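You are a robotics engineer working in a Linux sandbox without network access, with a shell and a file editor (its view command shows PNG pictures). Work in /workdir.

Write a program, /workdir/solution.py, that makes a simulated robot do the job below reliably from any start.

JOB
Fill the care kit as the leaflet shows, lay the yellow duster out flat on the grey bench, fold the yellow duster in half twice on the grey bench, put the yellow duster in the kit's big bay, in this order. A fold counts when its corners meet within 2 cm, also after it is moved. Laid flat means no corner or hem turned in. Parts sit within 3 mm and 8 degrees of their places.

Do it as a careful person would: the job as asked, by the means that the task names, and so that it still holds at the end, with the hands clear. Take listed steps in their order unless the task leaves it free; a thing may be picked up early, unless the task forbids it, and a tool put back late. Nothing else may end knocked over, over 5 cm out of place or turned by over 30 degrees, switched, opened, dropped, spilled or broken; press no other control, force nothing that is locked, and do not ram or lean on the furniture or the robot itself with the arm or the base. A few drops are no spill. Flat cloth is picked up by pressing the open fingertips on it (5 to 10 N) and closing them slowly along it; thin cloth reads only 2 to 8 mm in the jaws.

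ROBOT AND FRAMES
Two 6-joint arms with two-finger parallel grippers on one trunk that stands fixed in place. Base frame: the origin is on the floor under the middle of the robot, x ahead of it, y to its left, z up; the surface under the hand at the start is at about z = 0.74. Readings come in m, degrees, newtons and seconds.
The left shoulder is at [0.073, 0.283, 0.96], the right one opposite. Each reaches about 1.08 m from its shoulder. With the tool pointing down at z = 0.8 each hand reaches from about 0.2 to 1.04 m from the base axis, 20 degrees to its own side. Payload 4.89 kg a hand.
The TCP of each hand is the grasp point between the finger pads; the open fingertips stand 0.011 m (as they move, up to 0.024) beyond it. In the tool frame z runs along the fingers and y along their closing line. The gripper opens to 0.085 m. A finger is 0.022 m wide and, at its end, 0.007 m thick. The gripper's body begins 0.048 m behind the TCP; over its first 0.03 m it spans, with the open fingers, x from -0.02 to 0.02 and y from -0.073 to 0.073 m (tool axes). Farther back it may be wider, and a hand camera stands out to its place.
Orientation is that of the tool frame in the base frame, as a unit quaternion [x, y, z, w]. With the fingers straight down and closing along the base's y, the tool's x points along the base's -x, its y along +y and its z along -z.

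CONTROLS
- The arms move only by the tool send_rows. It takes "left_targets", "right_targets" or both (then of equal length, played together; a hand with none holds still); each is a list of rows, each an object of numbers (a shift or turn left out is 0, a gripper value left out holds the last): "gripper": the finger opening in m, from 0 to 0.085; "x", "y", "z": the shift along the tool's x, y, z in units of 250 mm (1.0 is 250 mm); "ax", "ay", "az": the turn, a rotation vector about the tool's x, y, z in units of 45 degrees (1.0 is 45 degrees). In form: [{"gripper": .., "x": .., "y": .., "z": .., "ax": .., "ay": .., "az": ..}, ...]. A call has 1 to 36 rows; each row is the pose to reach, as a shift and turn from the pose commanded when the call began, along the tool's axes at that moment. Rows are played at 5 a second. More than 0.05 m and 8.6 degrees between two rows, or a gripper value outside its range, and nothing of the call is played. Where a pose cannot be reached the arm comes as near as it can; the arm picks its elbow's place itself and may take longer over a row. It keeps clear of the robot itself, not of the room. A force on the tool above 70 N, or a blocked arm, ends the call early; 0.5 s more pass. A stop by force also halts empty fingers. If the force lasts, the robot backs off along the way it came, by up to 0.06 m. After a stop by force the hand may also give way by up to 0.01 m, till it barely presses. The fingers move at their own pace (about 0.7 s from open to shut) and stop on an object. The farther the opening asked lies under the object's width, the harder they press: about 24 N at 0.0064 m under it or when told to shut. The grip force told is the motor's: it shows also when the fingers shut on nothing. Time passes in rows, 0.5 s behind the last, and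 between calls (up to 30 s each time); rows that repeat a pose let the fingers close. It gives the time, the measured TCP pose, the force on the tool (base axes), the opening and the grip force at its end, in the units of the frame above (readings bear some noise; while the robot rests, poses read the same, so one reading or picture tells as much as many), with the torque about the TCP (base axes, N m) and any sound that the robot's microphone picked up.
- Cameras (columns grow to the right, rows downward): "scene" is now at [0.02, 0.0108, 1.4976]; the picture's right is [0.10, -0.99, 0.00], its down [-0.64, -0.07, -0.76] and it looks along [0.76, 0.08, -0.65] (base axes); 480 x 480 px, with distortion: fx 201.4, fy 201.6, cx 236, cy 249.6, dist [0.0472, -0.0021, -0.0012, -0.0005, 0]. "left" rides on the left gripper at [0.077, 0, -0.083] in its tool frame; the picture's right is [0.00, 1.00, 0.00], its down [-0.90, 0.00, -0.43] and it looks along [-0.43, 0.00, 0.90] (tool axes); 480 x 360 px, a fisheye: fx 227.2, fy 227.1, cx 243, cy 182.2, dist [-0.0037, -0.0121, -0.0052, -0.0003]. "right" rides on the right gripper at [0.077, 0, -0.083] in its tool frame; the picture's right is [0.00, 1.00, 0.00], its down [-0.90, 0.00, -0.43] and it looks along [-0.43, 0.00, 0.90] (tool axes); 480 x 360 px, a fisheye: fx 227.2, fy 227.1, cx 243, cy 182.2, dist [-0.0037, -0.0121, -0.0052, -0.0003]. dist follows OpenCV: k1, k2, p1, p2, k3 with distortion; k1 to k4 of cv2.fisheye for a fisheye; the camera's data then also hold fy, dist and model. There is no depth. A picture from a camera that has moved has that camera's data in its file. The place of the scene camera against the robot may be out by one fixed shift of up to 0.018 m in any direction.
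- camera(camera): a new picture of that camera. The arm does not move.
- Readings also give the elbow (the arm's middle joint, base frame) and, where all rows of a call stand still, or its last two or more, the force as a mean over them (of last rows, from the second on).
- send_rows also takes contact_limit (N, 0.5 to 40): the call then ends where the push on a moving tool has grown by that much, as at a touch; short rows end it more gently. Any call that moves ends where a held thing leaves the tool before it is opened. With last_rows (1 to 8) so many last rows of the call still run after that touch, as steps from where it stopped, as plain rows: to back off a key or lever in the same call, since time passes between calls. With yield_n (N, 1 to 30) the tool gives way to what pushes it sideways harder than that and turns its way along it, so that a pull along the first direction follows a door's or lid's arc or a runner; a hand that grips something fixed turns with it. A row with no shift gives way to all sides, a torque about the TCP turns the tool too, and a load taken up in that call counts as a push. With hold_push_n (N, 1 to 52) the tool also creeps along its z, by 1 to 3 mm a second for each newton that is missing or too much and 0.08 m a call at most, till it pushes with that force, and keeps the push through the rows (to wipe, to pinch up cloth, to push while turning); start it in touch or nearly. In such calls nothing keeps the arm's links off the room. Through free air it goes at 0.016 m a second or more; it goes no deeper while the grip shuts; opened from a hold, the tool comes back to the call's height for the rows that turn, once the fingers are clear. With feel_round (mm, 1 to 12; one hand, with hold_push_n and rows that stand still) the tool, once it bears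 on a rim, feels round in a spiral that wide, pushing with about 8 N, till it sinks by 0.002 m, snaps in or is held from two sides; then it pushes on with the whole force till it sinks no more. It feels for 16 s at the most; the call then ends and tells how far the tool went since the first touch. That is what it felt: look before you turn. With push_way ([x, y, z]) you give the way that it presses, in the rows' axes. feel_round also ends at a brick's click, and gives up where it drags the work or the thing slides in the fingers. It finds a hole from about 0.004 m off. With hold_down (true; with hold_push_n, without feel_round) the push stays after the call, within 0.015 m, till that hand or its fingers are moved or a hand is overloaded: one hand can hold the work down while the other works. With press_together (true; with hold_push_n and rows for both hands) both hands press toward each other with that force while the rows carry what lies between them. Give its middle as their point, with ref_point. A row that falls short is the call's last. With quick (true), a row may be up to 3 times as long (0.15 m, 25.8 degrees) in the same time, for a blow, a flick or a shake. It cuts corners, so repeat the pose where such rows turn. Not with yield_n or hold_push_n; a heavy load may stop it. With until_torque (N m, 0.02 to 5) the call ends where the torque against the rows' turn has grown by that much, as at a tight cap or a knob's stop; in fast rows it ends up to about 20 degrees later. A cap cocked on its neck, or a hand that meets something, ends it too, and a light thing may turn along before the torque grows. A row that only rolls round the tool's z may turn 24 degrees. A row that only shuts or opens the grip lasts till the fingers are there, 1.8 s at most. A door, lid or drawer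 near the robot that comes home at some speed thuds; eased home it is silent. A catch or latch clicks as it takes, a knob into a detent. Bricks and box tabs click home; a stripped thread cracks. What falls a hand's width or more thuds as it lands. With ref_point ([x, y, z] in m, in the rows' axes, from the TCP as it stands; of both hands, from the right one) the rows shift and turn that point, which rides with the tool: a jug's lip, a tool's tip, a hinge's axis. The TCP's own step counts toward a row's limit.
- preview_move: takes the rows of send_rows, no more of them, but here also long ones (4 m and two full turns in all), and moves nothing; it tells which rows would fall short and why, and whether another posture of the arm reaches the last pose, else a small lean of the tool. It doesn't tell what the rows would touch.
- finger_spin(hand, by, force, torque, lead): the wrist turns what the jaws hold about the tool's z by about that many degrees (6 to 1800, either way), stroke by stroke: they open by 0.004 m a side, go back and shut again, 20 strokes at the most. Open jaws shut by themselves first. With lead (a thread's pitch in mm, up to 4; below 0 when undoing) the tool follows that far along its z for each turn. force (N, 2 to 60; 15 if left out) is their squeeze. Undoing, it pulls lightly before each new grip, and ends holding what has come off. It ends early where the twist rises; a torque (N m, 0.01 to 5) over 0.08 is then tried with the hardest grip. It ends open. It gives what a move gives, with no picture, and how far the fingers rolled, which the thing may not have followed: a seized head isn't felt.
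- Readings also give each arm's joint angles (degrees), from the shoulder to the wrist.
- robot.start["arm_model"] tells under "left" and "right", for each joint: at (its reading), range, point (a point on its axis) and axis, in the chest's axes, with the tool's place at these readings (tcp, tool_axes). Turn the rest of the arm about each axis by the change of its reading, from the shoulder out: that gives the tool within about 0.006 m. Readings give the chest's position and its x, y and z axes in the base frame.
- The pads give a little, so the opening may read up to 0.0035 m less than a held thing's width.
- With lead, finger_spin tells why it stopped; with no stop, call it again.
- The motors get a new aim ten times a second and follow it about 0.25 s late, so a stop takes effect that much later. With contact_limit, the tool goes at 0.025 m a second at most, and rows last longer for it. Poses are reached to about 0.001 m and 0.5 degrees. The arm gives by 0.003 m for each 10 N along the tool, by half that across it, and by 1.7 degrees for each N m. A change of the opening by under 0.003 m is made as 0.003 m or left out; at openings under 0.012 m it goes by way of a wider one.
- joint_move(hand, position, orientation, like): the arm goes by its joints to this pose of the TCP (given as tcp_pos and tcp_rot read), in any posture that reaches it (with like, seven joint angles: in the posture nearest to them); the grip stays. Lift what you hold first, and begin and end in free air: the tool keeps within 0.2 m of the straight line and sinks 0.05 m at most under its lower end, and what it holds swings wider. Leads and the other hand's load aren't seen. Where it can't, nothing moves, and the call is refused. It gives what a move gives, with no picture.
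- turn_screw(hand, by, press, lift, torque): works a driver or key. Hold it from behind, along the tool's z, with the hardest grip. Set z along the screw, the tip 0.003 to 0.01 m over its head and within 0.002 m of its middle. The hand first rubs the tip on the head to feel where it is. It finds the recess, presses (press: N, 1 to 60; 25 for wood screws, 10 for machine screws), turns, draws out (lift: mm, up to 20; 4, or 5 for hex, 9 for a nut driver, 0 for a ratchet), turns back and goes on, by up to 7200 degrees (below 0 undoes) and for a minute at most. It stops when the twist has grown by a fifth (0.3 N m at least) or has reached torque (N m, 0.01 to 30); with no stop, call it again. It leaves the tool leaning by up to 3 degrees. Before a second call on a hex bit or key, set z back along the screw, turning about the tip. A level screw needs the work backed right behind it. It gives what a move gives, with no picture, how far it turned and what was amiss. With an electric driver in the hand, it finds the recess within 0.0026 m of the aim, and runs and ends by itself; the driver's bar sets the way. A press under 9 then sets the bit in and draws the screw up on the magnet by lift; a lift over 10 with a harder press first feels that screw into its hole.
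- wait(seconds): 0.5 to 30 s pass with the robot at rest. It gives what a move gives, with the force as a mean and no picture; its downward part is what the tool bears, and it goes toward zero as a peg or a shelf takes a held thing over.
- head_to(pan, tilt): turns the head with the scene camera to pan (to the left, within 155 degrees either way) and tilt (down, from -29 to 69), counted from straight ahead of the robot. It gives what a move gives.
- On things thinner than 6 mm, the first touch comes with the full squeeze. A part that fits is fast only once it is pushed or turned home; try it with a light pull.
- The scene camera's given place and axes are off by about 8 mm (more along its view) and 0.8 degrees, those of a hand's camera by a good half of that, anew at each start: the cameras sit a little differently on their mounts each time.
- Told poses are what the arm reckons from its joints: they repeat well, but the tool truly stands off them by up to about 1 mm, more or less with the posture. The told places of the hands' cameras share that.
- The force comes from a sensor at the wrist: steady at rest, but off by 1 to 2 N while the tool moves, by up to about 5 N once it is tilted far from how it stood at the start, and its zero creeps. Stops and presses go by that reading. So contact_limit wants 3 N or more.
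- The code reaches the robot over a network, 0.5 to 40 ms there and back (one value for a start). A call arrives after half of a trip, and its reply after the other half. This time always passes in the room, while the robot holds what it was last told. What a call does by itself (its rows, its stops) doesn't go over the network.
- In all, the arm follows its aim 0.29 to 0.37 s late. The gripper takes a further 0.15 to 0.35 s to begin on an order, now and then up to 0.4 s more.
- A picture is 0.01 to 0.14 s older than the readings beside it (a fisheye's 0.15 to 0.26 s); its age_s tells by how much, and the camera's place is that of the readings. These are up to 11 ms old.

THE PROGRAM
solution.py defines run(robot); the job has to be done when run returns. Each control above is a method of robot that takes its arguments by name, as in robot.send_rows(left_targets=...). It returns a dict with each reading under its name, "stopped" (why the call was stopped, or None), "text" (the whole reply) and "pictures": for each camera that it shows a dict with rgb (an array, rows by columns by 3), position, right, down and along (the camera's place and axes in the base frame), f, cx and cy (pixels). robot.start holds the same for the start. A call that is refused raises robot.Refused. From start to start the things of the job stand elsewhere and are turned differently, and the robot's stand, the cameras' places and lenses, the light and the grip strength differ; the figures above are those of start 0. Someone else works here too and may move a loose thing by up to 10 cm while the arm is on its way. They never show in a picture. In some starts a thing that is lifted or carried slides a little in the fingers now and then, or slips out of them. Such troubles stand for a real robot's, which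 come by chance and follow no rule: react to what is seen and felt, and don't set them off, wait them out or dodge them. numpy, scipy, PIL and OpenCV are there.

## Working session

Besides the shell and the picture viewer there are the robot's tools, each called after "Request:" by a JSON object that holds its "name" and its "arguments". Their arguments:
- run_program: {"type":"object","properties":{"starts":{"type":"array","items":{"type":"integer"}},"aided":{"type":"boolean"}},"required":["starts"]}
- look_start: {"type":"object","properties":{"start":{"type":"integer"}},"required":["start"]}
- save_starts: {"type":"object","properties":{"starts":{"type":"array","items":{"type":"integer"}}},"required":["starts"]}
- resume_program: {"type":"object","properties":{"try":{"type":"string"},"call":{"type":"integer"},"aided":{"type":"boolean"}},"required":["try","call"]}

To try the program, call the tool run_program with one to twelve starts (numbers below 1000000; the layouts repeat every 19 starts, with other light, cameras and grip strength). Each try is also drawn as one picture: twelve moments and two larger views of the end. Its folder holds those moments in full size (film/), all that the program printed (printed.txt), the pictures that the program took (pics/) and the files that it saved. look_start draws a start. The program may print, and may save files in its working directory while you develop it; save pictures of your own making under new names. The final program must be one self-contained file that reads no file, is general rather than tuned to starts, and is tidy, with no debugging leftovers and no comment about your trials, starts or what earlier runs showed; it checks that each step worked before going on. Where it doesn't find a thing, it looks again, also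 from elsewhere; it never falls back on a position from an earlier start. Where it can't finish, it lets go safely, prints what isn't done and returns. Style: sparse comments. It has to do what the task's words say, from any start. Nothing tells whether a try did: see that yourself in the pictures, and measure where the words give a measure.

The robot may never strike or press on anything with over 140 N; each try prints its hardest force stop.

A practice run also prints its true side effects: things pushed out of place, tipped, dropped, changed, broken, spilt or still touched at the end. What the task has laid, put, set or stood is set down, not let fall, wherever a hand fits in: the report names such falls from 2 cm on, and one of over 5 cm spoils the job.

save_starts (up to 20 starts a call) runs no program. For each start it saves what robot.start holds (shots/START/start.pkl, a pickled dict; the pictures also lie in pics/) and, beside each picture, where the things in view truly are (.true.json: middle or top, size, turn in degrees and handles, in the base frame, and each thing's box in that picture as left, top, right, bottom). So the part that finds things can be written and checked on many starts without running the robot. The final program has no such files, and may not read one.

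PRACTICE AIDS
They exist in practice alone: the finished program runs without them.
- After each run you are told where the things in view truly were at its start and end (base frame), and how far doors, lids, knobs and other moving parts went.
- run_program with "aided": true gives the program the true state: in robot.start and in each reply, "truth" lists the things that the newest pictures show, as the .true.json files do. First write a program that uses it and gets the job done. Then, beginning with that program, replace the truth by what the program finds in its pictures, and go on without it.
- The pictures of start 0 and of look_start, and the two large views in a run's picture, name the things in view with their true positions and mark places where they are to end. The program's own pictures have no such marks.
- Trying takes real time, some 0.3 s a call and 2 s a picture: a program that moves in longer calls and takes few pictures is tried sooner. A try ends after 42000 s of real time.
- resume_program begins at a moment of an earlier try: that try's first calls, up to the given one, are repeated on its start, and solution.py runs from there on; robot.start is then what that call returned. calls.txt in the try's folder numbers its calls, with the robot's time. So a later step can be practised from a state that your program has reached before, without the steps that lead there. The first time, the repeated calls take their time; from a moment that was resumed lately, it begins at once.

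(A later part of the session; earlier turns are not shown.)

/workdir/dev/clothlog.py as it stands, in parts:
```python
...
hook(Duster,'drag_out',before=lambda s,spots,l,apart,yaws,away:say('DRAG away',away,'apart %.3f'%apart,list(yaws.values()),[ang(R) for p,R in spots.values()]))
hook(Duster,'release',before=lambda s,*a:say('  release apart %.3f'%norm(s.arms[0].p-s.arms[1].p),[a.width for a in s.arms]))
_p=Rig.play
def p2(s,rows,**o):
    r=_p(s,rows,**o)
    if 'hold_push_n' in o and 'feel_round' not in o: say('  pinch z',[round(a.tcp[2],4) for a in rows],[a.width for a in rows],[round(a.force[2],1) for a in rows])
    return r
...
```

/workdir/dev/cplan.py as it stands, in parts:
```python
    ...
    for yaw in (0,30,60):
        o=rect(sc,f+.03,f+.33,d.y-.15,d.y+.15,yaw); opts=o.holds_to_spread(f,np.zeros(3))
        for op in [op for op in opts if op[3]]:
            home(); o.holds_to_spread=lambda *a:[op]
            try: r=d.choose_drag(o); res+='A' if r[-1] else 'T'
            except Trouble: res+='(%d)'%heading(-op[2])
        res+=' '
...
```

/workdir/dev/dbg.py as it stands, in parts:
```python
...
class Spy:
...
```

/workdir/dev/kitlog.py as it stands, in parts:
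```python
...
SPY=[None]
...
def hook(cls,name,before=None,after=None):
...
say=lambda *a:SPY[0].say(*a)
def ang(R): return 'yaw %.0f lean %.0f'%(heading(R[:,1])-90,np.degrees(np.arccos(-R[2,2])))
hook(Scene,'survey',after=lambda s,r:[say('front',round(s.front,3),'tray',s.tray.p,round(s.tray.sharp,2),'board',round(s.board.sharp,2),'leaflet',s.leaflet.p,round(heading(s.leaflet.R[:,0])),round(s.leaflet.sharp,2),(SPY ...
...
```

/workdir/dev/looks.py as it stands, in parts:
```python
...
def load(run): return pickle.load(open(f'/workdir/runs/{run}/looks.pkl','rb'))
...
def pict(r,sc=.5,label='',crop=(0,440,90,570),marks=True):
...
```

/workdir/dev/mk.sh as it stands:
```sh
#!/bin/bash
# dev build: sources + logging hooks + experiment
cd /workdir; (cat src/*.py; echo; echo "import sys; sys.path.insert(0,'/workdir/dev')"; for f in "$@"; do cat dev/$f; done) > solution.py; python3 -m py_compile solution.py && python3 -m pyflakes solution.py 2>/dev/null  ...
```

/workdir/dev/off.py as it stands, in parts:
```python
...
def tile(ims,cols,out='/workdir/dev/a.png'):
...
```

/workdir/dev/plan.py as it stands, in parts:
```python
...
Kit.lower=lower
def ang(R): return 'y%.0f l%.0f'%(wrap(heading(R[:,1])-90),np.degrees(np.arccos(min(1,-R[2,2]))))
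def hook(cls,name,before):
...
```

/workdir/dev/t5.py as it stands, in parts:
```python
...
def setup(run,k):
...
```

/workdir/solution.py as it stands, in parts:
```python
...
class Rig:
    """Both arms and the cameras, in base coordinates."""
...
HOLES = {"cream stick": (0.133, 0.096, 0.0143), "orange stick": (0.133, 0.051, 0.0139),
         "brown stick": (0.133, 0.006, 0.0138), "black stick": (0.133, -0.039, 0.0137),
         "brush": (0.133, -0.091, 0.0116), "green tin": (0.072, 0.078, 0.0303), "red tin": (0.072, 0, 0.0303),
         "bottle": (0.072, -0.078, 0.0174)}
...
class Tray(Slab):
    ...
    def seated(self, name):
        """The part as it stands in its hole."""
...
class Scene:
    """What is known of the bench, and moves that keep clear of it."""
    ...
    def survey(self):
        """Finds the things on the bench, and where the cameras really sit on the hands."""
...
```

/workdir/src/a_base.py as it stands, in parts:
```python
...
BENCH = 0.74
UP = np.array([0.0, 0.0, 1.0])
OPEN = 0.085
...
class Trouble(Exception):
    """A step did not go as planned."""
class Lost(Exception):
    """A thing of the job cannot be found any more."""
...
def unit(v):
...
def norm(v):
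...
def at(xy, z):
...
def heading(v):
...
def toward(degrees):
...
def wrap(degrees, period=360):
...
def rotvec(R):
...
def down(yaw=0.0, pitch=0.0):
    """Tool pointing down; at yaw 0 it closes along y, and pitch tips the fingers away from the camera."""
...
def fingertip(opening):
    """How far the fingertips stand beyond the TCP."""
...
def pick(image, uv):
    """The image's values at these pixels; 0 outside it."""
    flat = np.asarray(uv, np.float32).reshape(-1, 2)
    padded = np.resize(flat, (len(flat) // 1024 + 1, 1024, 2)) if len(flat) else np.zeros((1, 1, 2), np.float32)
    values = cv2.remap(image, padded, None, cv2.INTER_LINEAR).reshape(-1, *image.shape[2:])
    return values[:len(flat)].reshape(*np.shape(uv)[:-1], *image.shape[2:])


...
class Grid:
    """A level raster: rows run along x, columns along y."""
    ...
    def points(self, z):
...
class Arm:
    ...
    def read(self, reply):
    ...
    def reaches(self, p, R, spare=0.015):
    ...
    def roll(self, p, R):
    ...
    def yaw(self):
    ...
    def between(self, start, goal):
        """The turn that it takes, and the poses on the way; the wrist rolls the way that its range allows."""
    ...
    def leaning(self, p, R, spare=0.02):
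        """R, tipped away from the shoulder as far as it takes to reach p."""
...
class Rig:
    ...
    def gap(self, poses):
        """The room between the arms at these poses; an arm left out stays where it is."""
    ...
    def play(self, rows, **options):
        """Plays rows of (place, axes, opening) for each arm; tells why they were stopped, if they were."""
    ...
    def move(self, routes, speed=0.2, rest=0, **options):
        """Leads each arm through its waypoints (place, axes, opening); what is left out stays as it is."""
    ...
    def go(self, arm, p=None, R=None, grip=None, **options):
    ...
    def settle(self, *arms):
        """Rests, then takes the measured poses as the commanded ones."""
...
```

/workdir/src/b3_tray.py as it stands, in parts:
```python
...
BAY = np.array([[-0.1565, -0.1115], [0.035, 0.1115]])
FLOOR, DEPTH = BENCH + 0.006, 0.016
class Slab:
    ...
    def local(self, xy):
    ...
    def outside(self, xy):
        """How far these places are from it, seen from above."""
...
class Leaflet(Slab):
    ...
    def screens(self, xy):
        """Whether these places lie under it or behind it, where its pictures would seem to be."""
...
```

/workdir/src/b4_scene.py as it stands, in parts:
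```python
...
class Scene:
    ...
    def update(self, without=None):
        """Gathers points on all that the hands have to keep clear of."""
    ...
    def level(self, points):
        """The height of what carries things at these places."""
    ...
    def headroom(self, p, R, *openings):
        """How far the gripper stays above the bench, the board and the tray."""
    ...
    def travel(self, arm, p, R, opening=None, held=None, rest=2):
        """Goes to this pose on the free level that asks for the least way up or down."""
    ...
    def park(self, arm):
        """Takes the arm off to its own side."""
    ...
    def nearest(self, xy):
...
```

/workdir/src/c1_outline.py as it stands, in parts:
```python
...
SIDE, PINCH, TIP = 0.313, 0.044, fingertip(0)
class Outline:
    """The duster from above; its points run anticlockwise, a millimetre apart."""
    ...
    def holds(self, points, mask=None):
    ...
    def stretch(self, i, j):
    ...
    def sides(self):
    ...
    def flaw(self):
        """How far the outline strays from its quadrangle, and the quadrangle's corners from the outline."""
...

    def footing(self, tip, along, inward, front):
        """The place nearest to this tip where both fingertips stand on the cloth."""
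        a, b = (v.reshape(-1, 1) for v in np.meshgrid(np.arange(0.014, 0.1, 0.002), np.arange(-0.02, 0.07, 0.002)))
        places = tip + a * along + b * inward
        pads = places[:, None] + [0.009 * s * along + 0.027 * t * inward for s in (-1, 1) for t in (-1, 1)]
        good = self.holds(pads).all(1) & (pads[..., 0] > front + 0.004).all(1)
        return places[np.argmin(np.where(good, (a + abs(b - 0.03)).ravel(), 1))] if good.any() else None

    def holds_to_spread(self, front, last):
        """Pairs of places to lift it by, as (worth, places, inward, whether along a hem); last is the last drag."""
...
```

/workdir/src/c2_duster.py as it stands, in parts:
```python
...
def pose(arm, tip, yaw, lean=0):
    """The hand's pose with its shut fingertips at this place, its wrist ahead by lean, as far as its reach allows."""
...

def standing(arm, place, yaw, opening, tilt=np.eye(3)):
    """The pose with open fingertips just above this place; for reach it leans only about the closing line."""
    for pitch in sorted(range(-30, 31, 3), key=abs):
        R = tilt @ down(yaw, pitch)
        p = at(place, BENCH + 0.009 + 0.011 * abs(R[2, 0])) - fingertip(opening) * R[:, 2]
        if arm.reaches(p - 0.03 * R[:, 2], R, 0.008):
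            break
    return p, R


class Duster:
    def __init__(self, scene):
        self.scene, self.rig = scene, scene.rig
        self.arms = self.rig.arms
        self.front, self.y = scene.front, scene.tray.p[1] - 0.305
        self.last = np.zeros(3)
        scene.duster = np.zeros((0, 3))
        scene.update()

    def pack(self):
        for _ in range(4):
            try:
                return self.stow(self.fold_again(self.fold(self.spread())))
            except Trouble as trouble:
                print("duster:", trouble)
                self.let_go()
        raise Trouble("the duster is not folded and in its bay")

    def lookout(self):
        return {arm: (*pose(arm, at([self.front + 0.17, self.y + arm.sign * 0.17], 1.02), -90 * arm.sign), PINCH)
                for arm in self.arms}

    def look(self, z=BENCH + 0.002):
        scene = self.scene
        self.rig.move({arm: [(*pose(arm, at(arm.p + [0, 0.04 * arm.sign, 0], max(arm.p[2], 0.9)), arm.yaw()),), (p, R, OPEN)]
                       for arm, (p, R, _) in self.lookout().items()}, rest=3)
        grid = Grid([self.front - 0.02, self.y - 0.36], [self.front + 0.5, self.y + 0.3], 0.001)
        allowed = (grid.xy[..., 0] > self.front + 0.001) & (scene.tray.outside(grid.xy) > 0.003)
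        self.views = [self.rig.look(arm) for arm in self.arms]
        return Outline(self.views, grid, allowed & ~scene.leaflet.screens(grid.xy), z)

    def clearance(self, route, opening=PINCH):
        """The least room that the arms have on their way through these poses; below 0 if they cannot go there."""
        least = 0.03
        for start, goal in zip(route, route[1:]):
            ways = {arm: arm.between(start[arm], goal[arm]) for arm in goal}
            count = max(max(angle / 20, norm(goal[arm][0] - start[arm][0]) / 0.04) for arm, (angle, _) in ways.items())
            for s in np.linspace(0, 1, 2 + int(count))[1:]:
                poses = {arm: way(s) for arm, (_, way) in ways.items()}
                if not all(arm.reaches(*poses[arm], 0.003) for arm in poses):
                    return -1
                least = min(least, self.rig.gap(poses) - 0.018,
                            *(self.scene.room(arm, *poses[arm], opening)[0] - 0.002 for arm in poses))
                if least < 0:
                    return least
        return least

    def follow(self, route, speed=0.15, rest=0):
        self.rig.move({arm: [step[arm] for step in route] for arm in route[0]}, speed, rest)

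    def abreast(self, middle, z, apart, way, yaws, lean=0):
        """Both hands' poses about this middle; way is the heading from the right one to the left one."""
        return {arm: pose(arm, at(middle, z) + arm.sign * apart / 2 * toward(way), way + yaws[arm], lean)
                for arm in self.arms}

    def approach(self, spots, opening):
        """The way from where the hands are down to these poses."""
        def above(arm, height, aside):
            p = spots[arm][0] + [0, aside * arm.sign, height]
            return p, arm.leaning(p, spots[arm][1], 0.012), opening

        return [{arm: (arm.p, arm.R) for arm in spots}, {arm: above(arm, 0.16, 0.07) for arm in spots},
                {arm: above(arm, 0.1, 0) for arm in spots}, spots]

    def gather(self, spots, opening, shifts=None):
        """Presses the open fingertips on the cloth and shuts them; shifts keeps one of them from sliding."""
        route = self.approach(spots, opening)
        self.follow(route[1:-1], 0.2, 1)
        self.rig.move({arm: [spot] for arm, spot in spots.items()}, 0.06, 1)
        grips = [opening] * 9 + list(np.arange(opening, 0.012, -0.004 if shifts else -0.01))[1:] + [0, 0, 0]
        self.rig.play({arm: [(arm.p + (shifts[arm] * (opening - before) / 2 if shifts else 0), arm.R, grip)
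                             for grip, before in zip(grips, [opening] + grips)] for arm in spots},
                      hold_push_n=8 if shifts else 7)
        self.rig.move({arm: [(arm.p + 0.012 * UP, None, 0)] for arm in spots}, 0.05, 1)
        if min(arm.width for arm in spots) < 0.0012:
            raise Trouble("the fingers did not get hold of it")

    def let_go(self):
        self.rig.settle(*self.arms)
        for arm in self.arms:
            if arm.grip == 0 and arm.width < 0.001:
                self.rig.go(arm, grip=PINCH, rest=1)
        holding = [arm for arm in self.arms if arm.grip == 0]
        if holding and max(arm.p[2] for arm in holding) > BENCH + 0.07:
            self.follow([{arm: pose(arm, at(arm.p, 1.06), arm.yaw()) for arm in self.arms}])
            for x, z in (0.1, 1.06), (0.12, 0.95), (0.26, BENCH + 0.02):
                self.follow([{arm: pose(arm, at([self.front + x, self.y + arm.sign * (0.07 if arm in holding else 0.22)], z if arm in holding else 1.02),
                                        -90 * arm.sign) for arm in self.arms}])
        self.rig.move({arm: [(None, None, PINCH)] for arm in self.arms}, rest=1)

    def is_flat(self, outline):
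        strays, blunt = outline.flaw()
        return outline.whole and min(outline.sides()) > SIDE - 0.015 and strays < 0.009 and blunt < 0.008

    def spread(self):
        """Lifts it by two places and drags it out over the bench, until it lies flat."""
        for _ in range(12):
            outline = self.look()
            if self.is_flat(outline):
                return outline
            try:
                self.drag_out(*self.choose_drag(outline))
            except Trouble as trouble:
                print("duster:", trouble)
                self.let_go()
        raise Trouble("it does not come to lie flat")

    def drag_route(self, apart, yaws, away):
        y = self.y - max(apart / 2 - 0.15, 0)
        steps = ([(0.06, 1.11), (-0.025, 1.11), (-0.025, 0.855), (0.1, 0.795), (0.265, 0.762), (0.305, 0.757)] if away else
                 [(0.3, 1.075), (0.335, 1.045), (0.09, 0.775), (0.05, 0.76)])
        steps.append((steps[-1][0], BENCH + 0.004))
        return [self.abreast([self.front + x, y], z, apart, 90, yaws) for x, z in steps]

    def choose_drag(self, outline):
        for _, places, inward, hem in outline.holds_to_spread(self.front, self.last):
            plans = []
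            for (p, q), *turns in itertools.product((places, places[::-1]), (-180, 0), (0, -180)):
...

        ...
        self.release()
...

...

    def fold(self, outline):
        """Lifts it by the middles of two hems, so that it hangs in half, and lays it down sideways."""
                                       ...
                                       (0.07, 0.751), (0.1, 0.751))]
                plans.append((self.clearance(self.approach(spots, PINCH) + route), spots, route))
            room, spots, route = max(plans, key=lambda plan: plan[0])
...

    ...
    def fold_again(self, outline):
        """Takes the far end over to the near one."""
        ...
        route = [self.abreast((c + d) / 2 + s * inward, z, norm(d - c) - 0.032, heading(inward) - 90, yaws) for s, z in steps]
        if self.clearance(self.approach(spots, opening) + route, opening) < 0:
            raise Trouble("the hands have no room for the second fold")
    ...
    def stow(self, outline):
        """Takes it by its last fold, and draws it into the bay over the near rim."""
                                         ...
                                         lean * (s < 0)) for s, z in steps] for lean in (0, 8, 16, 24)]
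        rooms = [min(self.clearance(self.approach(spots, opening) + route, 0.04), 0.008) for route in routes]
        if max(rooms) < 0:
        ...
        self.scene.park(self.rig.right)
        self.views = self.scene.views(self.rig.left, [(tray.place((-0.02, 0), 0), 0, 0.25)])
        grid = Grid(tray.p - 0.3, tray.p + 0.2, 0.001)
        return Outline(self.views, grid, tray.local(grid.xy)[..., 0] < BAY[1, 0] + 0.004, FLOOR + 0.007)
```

View /workdir/dev/a.png

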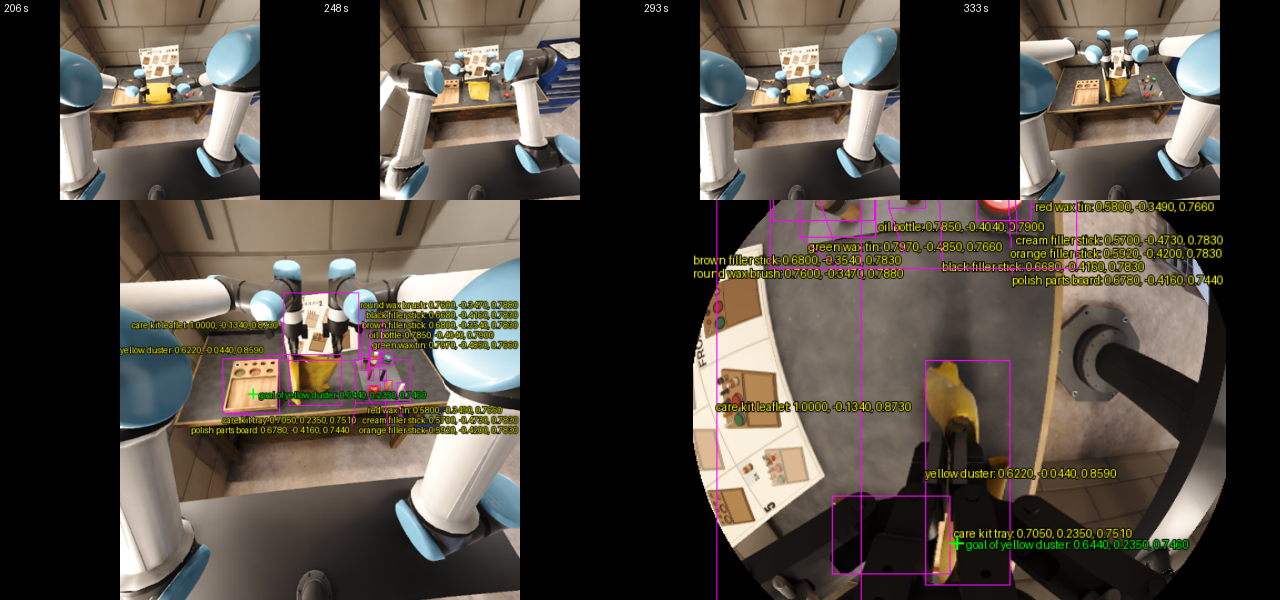

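```bash
cd /workdir; python3 - <<'E'
f='src/c1_outline.py'; s=open(f).read()
s=s[:s.index("    def footing(")]+'''    def footing(self, tip, along, inward, hem):
        """Where to pinch it near this tip: both fingertips on the cloth, or at least astride of it."""
        a, b = (v.reshape(-1, 1) for v in np.meshgrid(np.arange(0.014, 0.1, 0.002), np.arange(-0.03, 0.07, 0.002)))
        places = tip + a * along + b * inward
        pads = places[:, None] + [0.009 * s * along + 0.027 * t * inward for s in (-1, 0, 1) for t in (-1, 1)]
        bare = 1 - self.holds(pads).mean(1) + 9 * ~self.holds(places)
        return places[np.argmin((a + abs(b - 0.03 * hem)).ravel() + (0.3 if hem else 0.04) * bare)]

    def pairs(self, last):
        """Pairs of places to lift it by, the best first, as (places, inward, whether along a hem)."""
        found = []
        for (i, first), (j, second) in itertools.permutations(self.tips(), 2):
            a, b = self.points[[i, j]]
            length, along = norm(b - a), unit(b - a)
            inward = np.cross(UP, along)
            bulge = abs((self.stretch(i, j) - a) @ inward).max()
            hem = (0.16 < length < SIDE + 0.02 and bulge < 0.016 and max(first, second) > 0.25
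                   and self.holds(self.stretch(i, j), self.open).mean() > 0.7)
            worth = 0.6 * min(length, 0.3) + 0.06 * (first + second)
            if hem:
                worth = 0.3 + (0.4 + first + second) * min(length / 0.3, 1) ** 3 * (1 + 0.3 * inward @ last - 15 * bulge)
            if length > 0.13 and (hem or i < j):
                found.append((worth, (self.footing(a, along, inward, hem), self.footing(b, -along, inward, hem)), inward, hem))
        return [option[1:] for option in sorted(found, key=lambda option: -option[0])]

    def singles(self):
        """Places for one hand, as (place, closing line): near its corners first, then farther in."""
        tips = [self.points[k] for k, _ in sorted(self.tips(), key=lambda tip: -tip[1])]
        places = []
        for depth, tip in itertools.product((0.04, 0.075), tips):
            near = self.points[norm(self.points - tip) < 0.04]
            inward = unit(near.mean(0) - tip)
            places.append((tip + depth * inward, inward))
        places += [(self.middle, toward(way)) for way in (0, 90)]
        return [(place, way) for place, way in places if self.holds(place)]
'''
open(f,'w').write(s)

f='src/c2_duster.py'; s=open(f).read()
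head=s[:s.index("def standing(")]
tail=s[s.index("    def fold(self, outline):"):]
mid='''class Duster:
    def __init__(self, scene):
        self.scene, self.rig = scene, scene.rig
        self.arms = self.rig.arms
        self.front, self.y = scene.front, scene.tray.p[1] - 0.305
        self.last, self.missed = np.zeros(3), []
        scene.duster = np.zeros((0, 3))
        scene.update()

    def pack(self):
        for _ in range(4):
            try:
                return self.stow(self.fold_again(self.fold(self.spread())))
            except Trouble as trouble:
                print("duster:", trouble)
                self.let_go()
        raise Trouble("the duster is not folded and in its bay")

    def lookout(self):
        return {arm: (*pose(arm, at([self.front + 0.17, self.y + arm.sign * 0.145], 1.02), -90 * arm.sign), OPEN)
                for arm in self.arms}

    def outline(self, views, right, left, z):
        scene = self.scene
        grid = Grid([self.front - 0.02, self.y - right], [self.front + 0.55, self.y + left], 0.001)
        parts = (scene.tray.outside(grid.xy) < 0.03) & (scene.tray.local(grid.xy)[..., 0] > BAY[1, 0] + 0.008)
        return Outline(views, grid, (grid.xy[..., 0] > self.front + 0.001) & ~parts & ~scene.leaflet.screens(grid.xy), z)

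    def look(self, z=BENCH + 0.002):
        def raised(arm, height, aside):
            p = at(arm.p + [0, aside * arm.sign, 0], max(arm.p[2], height))
            return p, arm.leaning(p, arm.R, 0.012)

        self.rig.move({arm: [raised(arm, 0.88, 0.01), raised(arm, 0.97, 0.05), goal]
                       for arm, goal in self.lookout().items()}, rest=3)
        return self.outline([self.rig.look(arm) for arm in self.arms], 0.38, 0.44, z)

    def seek(self):
        """Looks for it all over the bench."""
        views = []
        for y in 0.35, 0, -0.35, -0.6:
            place = at([self.front + 0.17, self.y + y], 0)
            views += self.scene.views(self.scene.nearest(place), [(place, yaw, 0.3) for yaw in (-70, 70)])
        try:
            return self.outline(views, 0.7, 0.62, BENCH + 0.008)
        except Trouble:
            raise Lost("the duster is nowhere to be seen") from None

    def standing(self, arm, place, yaw, opening, tilt=np.eye(3)):
        """The pose with open fingertips just above this place; for reach it leans only about the closing line."""
        for pitch in sorted(range(-30, 31, 3), key=abs):
            R = tilt @ down(yaw, pitch)
            p = at(place, self.scene.level(place) + 0.009 + 0.011 * abs(R[2, 0])) - fingertip(opening) * R[:, 2]
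            if arm.reaches(p - 0.03 * R[:, 2], R, 0.008):
                break
        return p, R

    def abreast(self, middle, z, apart, way, yaws, lean=0):
        """Both hands' poses about this middle; way is the heading from the right one to the left one."""
        return {arm: pose(arm, at(middle, z) + arm.sign * apart / 2 * toward(way), way + yaws[arm], lean)
                for arm in self.arms}

    def approach(self, spots, opening):
        """The way from where the hands are down to these poses."""
        def above(arm, height, aside):
            p = spots[arm][0] + [0, aside * arm.sign, height]
            return p, arm.leaning(p, spots[arm][1], 0.012), opening

        return [{arm: (arm.p, arm.R) for arm in spots}, {arm: above(arm, 0.16, 0.07) for arm in spots},
                {arm: above(arm, 0.1, 0) for arm in spots}, spots]

    def clearance(self, spots, route, opening=PINCH):
        """The least room on the way to these poses and along the route; below 0 if the hands cannot go there."""
        if any(self.scene.headroom(p, R, opening) < 0.002 or p[0] < self.front + 0.02 or
               any(norm(p - miss) < 0.015 for miss in self.missed) for p, R in spots.values()):
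            return -1
        least, route = 0.03, self.approach(spots, opening) + route
        for k, (start, goal) in enumerate(zip(route, route[1:])):
            ways = {arm: arm.between(start[arm], goal[arm]) for arm in goal}
            angle = max(angle for angle, _ in ways.values())
            count = max(angle / 20, *(norm(goal[arm][0] - start[arm][0]) / 0.04 for arm in goal))
            for s in np.linspace(0, 1, 2 + int(count))[1:]:
                poses = {arm: way(s) for arm, (_, way) in ways.items()}
                if k > 2 and angle > 150 or not all(arm.reaches(*poses[arm], 0.003) for arm in poses):
                    return -1
                least = min(least, self.rig.gap(poses) - 0.018,
                            *(self.scene.room(arm, *poses[arm], opening)[0] - 0.002 for arm in poses))
                if least < 0:
                    return least
        return least

    def follow(self, route, speed=0.15, rest=0):
        self.rig.move({arm: [step[arm] for step in route] for arm in route[0]}, speed, rest)

    def gather(self, spots, opening, shifts=None):
        """Presses the open fingertips on the cloth and shuts them; shifts keeps one of them from sliding."""
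        route = self.approach(spots, opening)
        self.follow(route[1:-1], 0.2, 1)
        self.rig.move({arm: [spot] for arm, spot in spots.items()}, 0.06, 1)
        grips = [opening] * 9 + list(np.arange(opening, 0.012, -0.004 if shifts else -0.01))[1:] + [0, 0, 0]
        self.rig.play({arm: [(arm.p + (shifts[arm] * (opening - before) / 2 if shifts else 0), arm.R, grip)
                             for grip, before in zip(grips, [opening] + grips)] for arm in spots},
                      hold_push_n=8 if shifts else 7)
        self.rig.move({arm: [(arm.p + 0.012 * UP, None, 0)] for arm in spots}, 0.05, 1)
        empty = [spots[arm][0] for arm in spots if arm.width < 0.0012]
        self.missed = self.missed + empty if empty else []
        if empty:
            raise Trouble("the fingers did not get hold of it")

    def release(self, sweep=None):
        arms = [arm for arm in self.arms if arm.grip == 0]
        self.rig.move({arm: [(None, None, 0.04)] for arm in arms}, rest=1)
        if sweep:
            self.follow(sweep, 0.05)
        self.rise(arms)

    def rise(self, arms, height=0.04):
        self.rig.move({arm: [(arm.p + height * UP, arm.leaning(arm.p + height * UP, arm.R, 0.008))] for arm in arms}, 0.1)

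    def let_go(self):
        """Frees the hands; if it still hangs from one, that one lays it on the bench."""
        self.rig.settle(*self.arms)
        holders = [arm for arm in self.arms if arm.grip == 0 and arm.width > 0.001 and arm.p[2] > BENCH + 0.07]
        holder = max(holders, key=lambda arm: arm.width, default=None)
        for arm in self.arms:
            if arm.grip == 0 and arm is not holder:
                self.rig.go(arm, grip=PINCH, rest=1)
        if holder:
            other = self.rig.other(holder)
            p = at(other.p + [0, 0.1 * other.sign, 0], max(other.p[2], 0.95))
            self.rig.go(other, p, other.leaning(p, other.R, 0.012))
            self.scene.park(other)
            self.trail(holder, self.trail_route(holder, holder.p, holder.yaw()))

    def is_flat(self, outline):
        strays, blunt = outline.flaw()
        return outline.whole and min(outline.sides()) > SIDE - 0.015 and strays < 0.009 and blunt < 0.008

    def spread(self):
        """Lifts it and drags it out over the bench, until it lies flat."""
        best = stalled = 0
        for _ in range(16):
            try:
                outline = self.look()
            except Trouble as trouble:
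                print("duster:", trouble)
                outline, stalled = self.seek(), 2
            if self.is_flat(outline):
                return outline
            stalled = stalled + 1 if stalled > 1 or outline.area < min(best + 0.04, 0.6) else 0
            best = max(best, outline.area)
            try:
                plan = stalled < 2 and self.choose_drag(outline)
                self.last = np.zeros(3)
                if plan:
                    self.drag_out(*plan)
                else:
                    best = stalled = 0
                    self.unfurl(outline)
            except Trouble as trouble:
                print("duster:", trouble)
                self.let_go()
        raise Trouble("it does not come to lie flat")

    def trail_route(self, arm, place, yaw):
        """Straight up, and then down aslant across the bench."""
        near, far = (at([self.front + x, self.y + arm.sign * y], z) for x, y, z in ((0.05, -0.15, 1.16), (0.27, 0.1, 0.765)))
        return [{arm: pose(arm, tip, yaw)} for tip in (
            at(place, max(place[2], 0.86)), at(place, 1.16) + 0.3 * at(near - place, 0), near,
            0.2 * near + 0.8 * far - 0.03 * UP, far, at(far, BENCH + 0.008))]

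    def trail(self, arm, route):
        self.follow(route[:3], 0.15, 4)
        self.follow(route[3:], 0.12, 1)
        self.release()

    def unfurl(self, outline):
        """Hangs it from one hand, and lays it out again."""
        for arm in sorted(self.arms, key=lambda arm: -arm.sign * (outline.middle[1] - self.y / 2)):
            self.scene.park(self.rig.other(arm))
            self.scene.travel(arm, *self.lookout()[arm])
            for (place, way), side in itertools.product(outline.singles(), (90, -90)):
                spots = {arm: self.standing(arm, place, heading(way) + side, PINCH)}
                route = self.trail_route(arm, place, heading(way) + side)
                if self.clearance(spots, route) > 0:
                    self.gather(spots, PINCH)
                    return self.trail(arm, route)
        self.missed = []
        raise Trouble("no hand finds a place to take it by")

    def drag_route(self, apart, yaws, away):
        y = self.y - max(apart / 2 - 0.15, 0)
        steps = ([(0.06, 1.11), (-0.025, 1.11), (-0.025, 0.855), (0.1, 0.795), (0.225, 0.764), (0.265, 0.759)] if away else
                 [(0.3, 1.075), (0.335, 1.045), (0.12, 0.785), (0.085, 0.762)])
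        steps.append((steps[-1][0], BENCH + 0.005))
        return [self.abreast([self.front + x, y], z, apart, 90, yaws) for x, z in steps]

    def choose_drag(self, outline):
        for places, inward, hem in outline.pairs(self.last)[:12]:
            plans = []
            for (p, q), *turns in itertools.product((places, places[::-1]), (-180, 0), (0, -180)):
                way, apart, yaws = heading(p - q), norm(p - q), dict(zip(self.arms, turns))
                away = not hem or inward @ toward(way - 90) < 0
                spots = {arm: self.standing(arm, place, way + yaws[arm], PINCH) for arm, place in zip(self.arms, (p, q))}
                lifted = [self.abreast((p + q) / 2, z, apart, way, yaws) for z in (0.82, 0.92)]
                if abs(wrap(way - 90)) < 125:
                    room = self.clearance(spots, lifted + self.drag_route(apart, yaws, away))
                    plans.append((min(room, 0.01) + 0.004 * away * (room > 0) - 1e-5 * abs(wrap(way - 90)), room,
                                  spots, lifted, apart, yaws, away))
            best = max(plans, key=lambda plan: plan[0])
            if best[1] > 0:
                return best[2:]
        return None

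    def drag_out(self, spots, lifted, apart, yaws, away):
        self.gather(spots, PINCH)
        self.follow([*lifted, self.drag_route(apart, yaws, away)[0]], rest=3)
        self.rig.move({arm: [(arm.p + [0, arm.sign * (0.44 - apart) / 2, 0],)] for arm in self.arms}, contact_limit=3)
        self.rig.settle(*self.arms)
        apart = max(norm(self.arms[0].p - self.arms[1].p) - 0.018, apart - 0.003)
        self.rig.move({arm: [(None, None, 0)] for arm in self.arms})
        if min(arm.width for arm in self.arms) < 0.001:
            raise Trouble("it slipped out of the fingers")
        route = self.drag_route(apart, yaws, away)
        self.follow(route[:-1], 0.13)
        self.follow(route[-1:], 0.05)
        self.last = toward(0 if away else 180)
        self.smooth(self.last)

    def smooth(self, way):
        """Opens the fingertips pressed on the pleats that they made, and strokes the corners outward."""
        steps = [(0, 0, 0)] * 6 + [(grip / 2, 0, grip) for grip in np.arange(0.012, 0.045, 0.004)]
        steps += [(0.022 + 0.02 * s, 0.01 * s, PINCH) for s in np.linspace(0, 1, 7).clip(0, 0.85) / 0.85]
        self.rig.play({arm: [(arm.p + ahead * way + [0, aside * arm.sign, 0], arm.R, grip) for ahead, aside, grip in steps]
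                       for arm in self.arms}, hold_push_n=4)
        self.rise(self.arms)

'''
tail=tail.replace("standing(arm,","self.standing(arm,").replace("self.clearance(self.approach(spots, PINCH) + route)","self.clearance(spots, route)")
tail=tail.replace("self.clearance(self.approach(spots, opening) + route, opening)","self.clearance(spots, route, opening)").replace("self.clearance(self.approach(spots, opening) + route, 0.04)","self.clearance(spots, route, opening)")
tail=tail[:tail.index("        self.views = self.scene.views(self.rig.left")]+'''        views = self.scene.views(self.rig.left, [(tray.place((-0.02, 0), 0), 0, 0.25)])
        return self.outline(views, 0, 0.5, FLOOR + 0.007)
'''
open(f,'w').write(head+mid+tail)
E
cd dev; python3 - <<'E'
s=open('cplan.py').read()
s=s.replace("opts=o.holds_to_spread(f,np.zeros(3))","opts=o.pairs(np.zeros(3))").replace("if op[3]]","if op[2]]").replace("o.holds_to_spread=lambda","o.pairs=lambda")
s=s.replace("""            try: r=d.choose_drag(o); res+='A' if r[-1] else 'T'
            except Trouble: res+='(%d)'%heading(-op[2])""","""            r=d.choose_drag(o); res+='(%d)'%heading(-op[1]) if not r else 'A' if r[-1] else 'T'""")
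open('cplan.py','w').write(s)
s=open('clothlog.py').read()
s=s.replace("hook(Duster,'release',before=lambda s,*a:say('  release apart %.3f'%norm(s.arms[0].p-s.arms[1].p),[a.width for a in s.arms]))","for nm in ('release','smooth'): hook(Duster,nm,before=lambda s,*a:say('  release apart %.3f'%norm(s.arms[0].p-s.arms[1].p),[a.width for a in s.arms]))\nhook(Duster,'unfurl',before=lambda s,*a:say('UNFURL'))")
s=s.replace("[round(a.tcp[2],4) for a in rows],[a.width for a in rows],[round(a.force[2],1) for a in rows])","np.array([a.tcp[2] for a in rows]),[a.width for a in rows],np.array([a.force for a in rows]).round(1).tolist())\n    if r and not o: say('  SHORT',r,[(a.side,a.tcp,rows[a][-1][0],round(a.roll(a.tcp,a.axes)),np.degrees(norm(rotvec(a.axes.T@rows[a][-1][1]))).round()) for a in rows],'gap',s.gap({}))")
open('clothlog.py','w').write(s)
s=open('kitlog.py').read().replace("np.arccos(-R[2,2])","np.arccos(min(1,-R[2,2]))"); open('kitlog.py','w').write(s)
E
python3 cplan.py 0 5 6 7 12 16 | cut -c1-330
cat > t6.py <<'E'
from t5 import *
import looks,time
ims=[]
for a in sys.argv[2:]:
    s,k=a.split(':'); run=f'{sys.argv[1]}_start{s}'; d,o=setup(run,int(k)); t=time.time(); plan=d.choose_drag(o); r=load(run)[int(k)]
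    r['spots']=[p+R[:,2]*.02 for p,R in plan[0].values()] if plan else []
    def stop(spots,*a): raise StopIteration(spots)
    d.gather=stop
    try: d.unfurl(o)
    except StopIteration as e: u=[(a.side,p) for a,(p,R) in e.value.items()]
    except Trouble as e: u=str(e)
    print(a,plan and plan[-1],u,round(time.time()-t,1)); ims.append(looks.pict(r,.5,a))
tile(ims,6)
E
python3 t6.py 035 16:0 0:0 3:0 3:1 3:2 3:3 3:4 3:5 3:7 3:8 3:9 8:1 12:0 12:1 17:6 2:1 6:1 5:0
```

```text
0 fold 0.030 ['y-0 l0', 'y-0 l9'] fold_again 0.021 ['y-90 l3', 'y90 l3'] stow 0.021 ['y-90 l5', 'y90 l5'] TATA (29)A(119)(-150) A(60)(-119)(150) 
5 fold 0.030 ['y180 l0', 'y-0 l0'] fold_again 0.020 ['y-90 l3', 'y90 l3'] stow 0.009 ['y-90 l5', 'y90 l5'] TAAA (29)A(119)(-150) (-29)(60)(-119)(150) 
6 fold 0.026 ['y180 l0', 'y-0 l0'] fold_again 0.021 ['y-90 l3', 'y90 l3'] stow 0.020 ['y-90 l5', 'y90 l5'] TAAT (29)A(119)(-150) A(60)(-119)(150) 
7 fold 0.015 ['y-180 l0', 'y0 l0'] fold_again 0.021 ['y-90 l3', 'y90 l3'] stow 0.019 ['y-90 l5', 'y90 l5'] TAAA (29)A(119)(-150) A(60)(-119)(150) 
12 fold 0.026 ['y0 l0', 'y180 l0'] fold_again 0.021 ['y-90 l3', 'y90 l5'] stow 0.021 ['y-90 l5', 'y90 l5'] TATA (29)A(119)(-150) A(60)(-119)(150) 
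16 fold 0.015 ['y-180 l0', 'y0 l0'] fold_again 0.009 ['y-90 l3', 'y90 l3'] stow 0.017 ['y-90 l5', 'y90 l5'] TAAA (29)A(119)(-150) A(60)(-119)(150) Traceback (most recent call last):
  File "/workdir/dev/t6.py", line 9, in <module>
    try: d.unfurl(o)
         ~~~~~~~~^^^
  File "<string>", line 1656, in unfurl
  File "<string>", line 1463, in singles
  File "<string>", line 1390, in holds
  File "<string>", line 114, in pick
TypeError: reshape() takes exactly 1 argument (0 given)
```

View /workdir/dev/a.png

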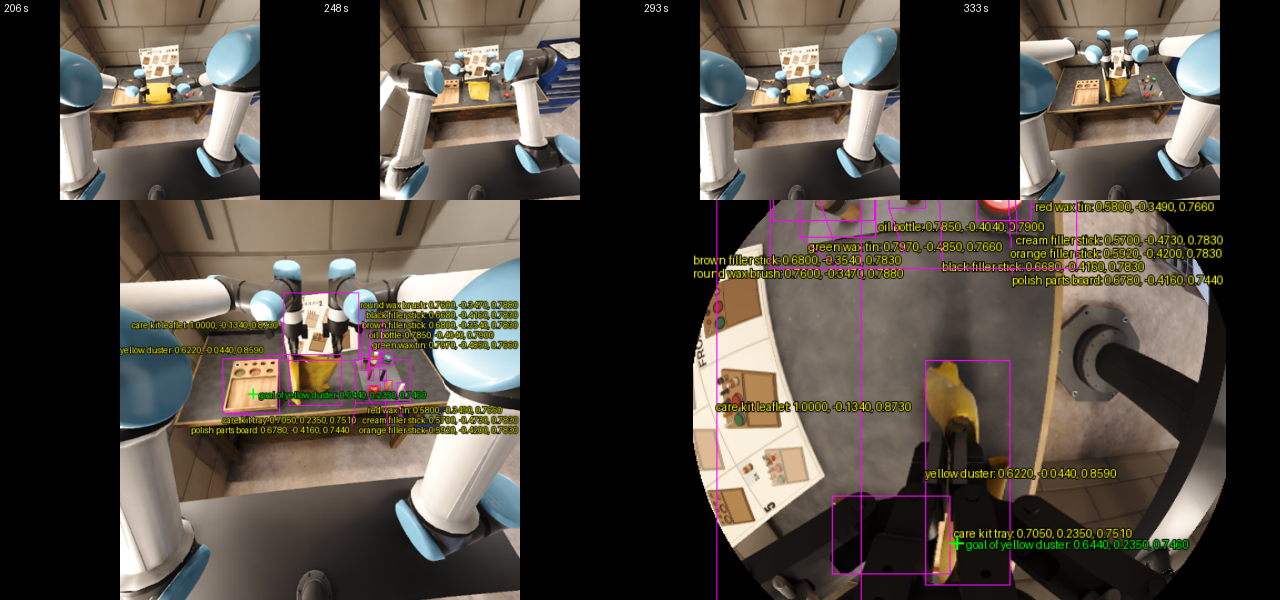

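```bash
cd /workdir; sed -i 's/return values\[:len(flat)\].reshape(\*np.shape(uv)\[:-1\], \*image.shape\[2:\])/return values[:len(flat)].reshape(np.shape(uv)[:-1] + image.shape[2:])/' src/a_base.py; cd dev; python3 t6.py 035 16:0 0:0 3:0 3:1 3:2 3:3 3:4 3:5 3:7 3:8 3:9 8:1 12:0 12:1 17:6 2:1 6:1 5:0
```

```text
16:0 True [('right', array([ 0.6677, -0.1377,  0.7712]))] 0.3
0:0 False [('left', array([0.6765, 0.0671, 0.7712]))] 0.3
3:0 True [('right', array([0.7115, 0.0925, 0.7712]))] 0.3
3:1 True [('left', array([0.7395, 0.0076, 0.7712]))] 0.5
3:2 True [('left', array([ 0.7318, -0.0143,  0.7712]))] 0.5
3:3 True [('left', array([0.7075, 0.0088, 0.7712]))] 0.4
3:4 True [('left', array([0.7928, 0.2122, 0.7712]))] 0.5
3:5 True [('left', array([0.8059, 0.1858, 0.7712]))] 0.5
3:7 True [('left', array([0.7823, 0.1466, 0.7712]))] 0.5
3:8 True [('left', array([0.7122, 0.0309, 0.7712]))] 0.5
3:9 True [('left', array([ 0.8077, -0.0086,  0.7712]))] 0.4
8:1 True [('left', array([0.6416, 0.0724, 0.7712]))] 0.6
12:0 True [('left', array([0.7277, 0.1569, 0.7712]))] 0.3
12:1 True [('left', array([0.7087, 0.0685, 0.7712]))] 0.5
17:6 True [('right', array([ 0.772 , -0.2163,  0.7712]))] 0.7
2:1 True [('left', array([0.466 , 0.0925, 0.7712]))] 0.6
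6:1 True [('right', array([ 0.7196, -0.0618,  0.7712]))] 0.4
5:0 True [('left', array([0.5321, 0.0982, 0.7712]))] 0.2
```

View /workdir/dev/a.png

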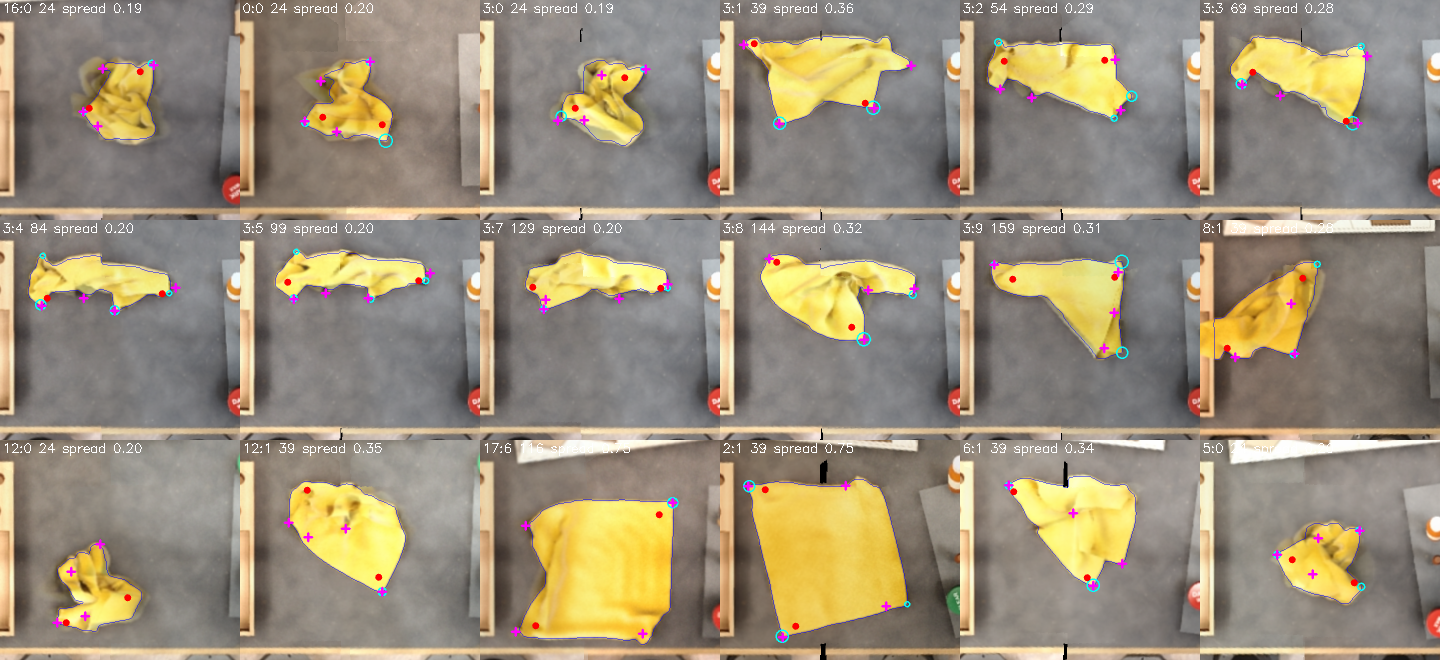

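```bash
cd /workdir; python3 - <<'E'
f='src/c1_outline.py'; s=open(f).read()
old=s[s.index("            hem = (0.16 <"):s.index("            worth = 0.6")]
new='''            straight = bulge < 0.016 and max(first, second) > 0.25 or bulge < 0.04 and self.area > 0.6
            hem = (straight and self.area > 0.25 and 0.16 < length < SIDE + 0.02
                   and self.holds(self.stretch(i, j), self.open).mean() > 0.7)
'''
open(f,'w').write(s.replace(old,new))
E
cd dev; python3 t6.py 035 17:6 17:5 17:4 17:2 12:3 12:5 0:2 15:2 5:2 6:10 6:11 7:2 >/dev/null; cat > exp14.py <<'E'
@quiet
def run(robot):
    spy=SPY[0]=Spy(robot); rig=Rig(spy); scene=Scene(rig); scene.survey()
    scene.parts={n:scene.tray.seated(n) for n in HOLES}
    d=Duster(scene); o=d.spread()
    try: d.stow(d.fold_again(d.fold(o))); say('ALL DONE')
    except Trouble as t: say('FAILED',t); d.let_go(); d.look()
E
sed -i 's/for _ in range(16):/for _ in range(16):/' ../src/c2_duster.py; ./mk.sh kitlog.py clothlog.py exp14.py; sed -i 's/for _ in range(16):/for _ in range(8):/' ../solution.py
```

```text
(no output)
```

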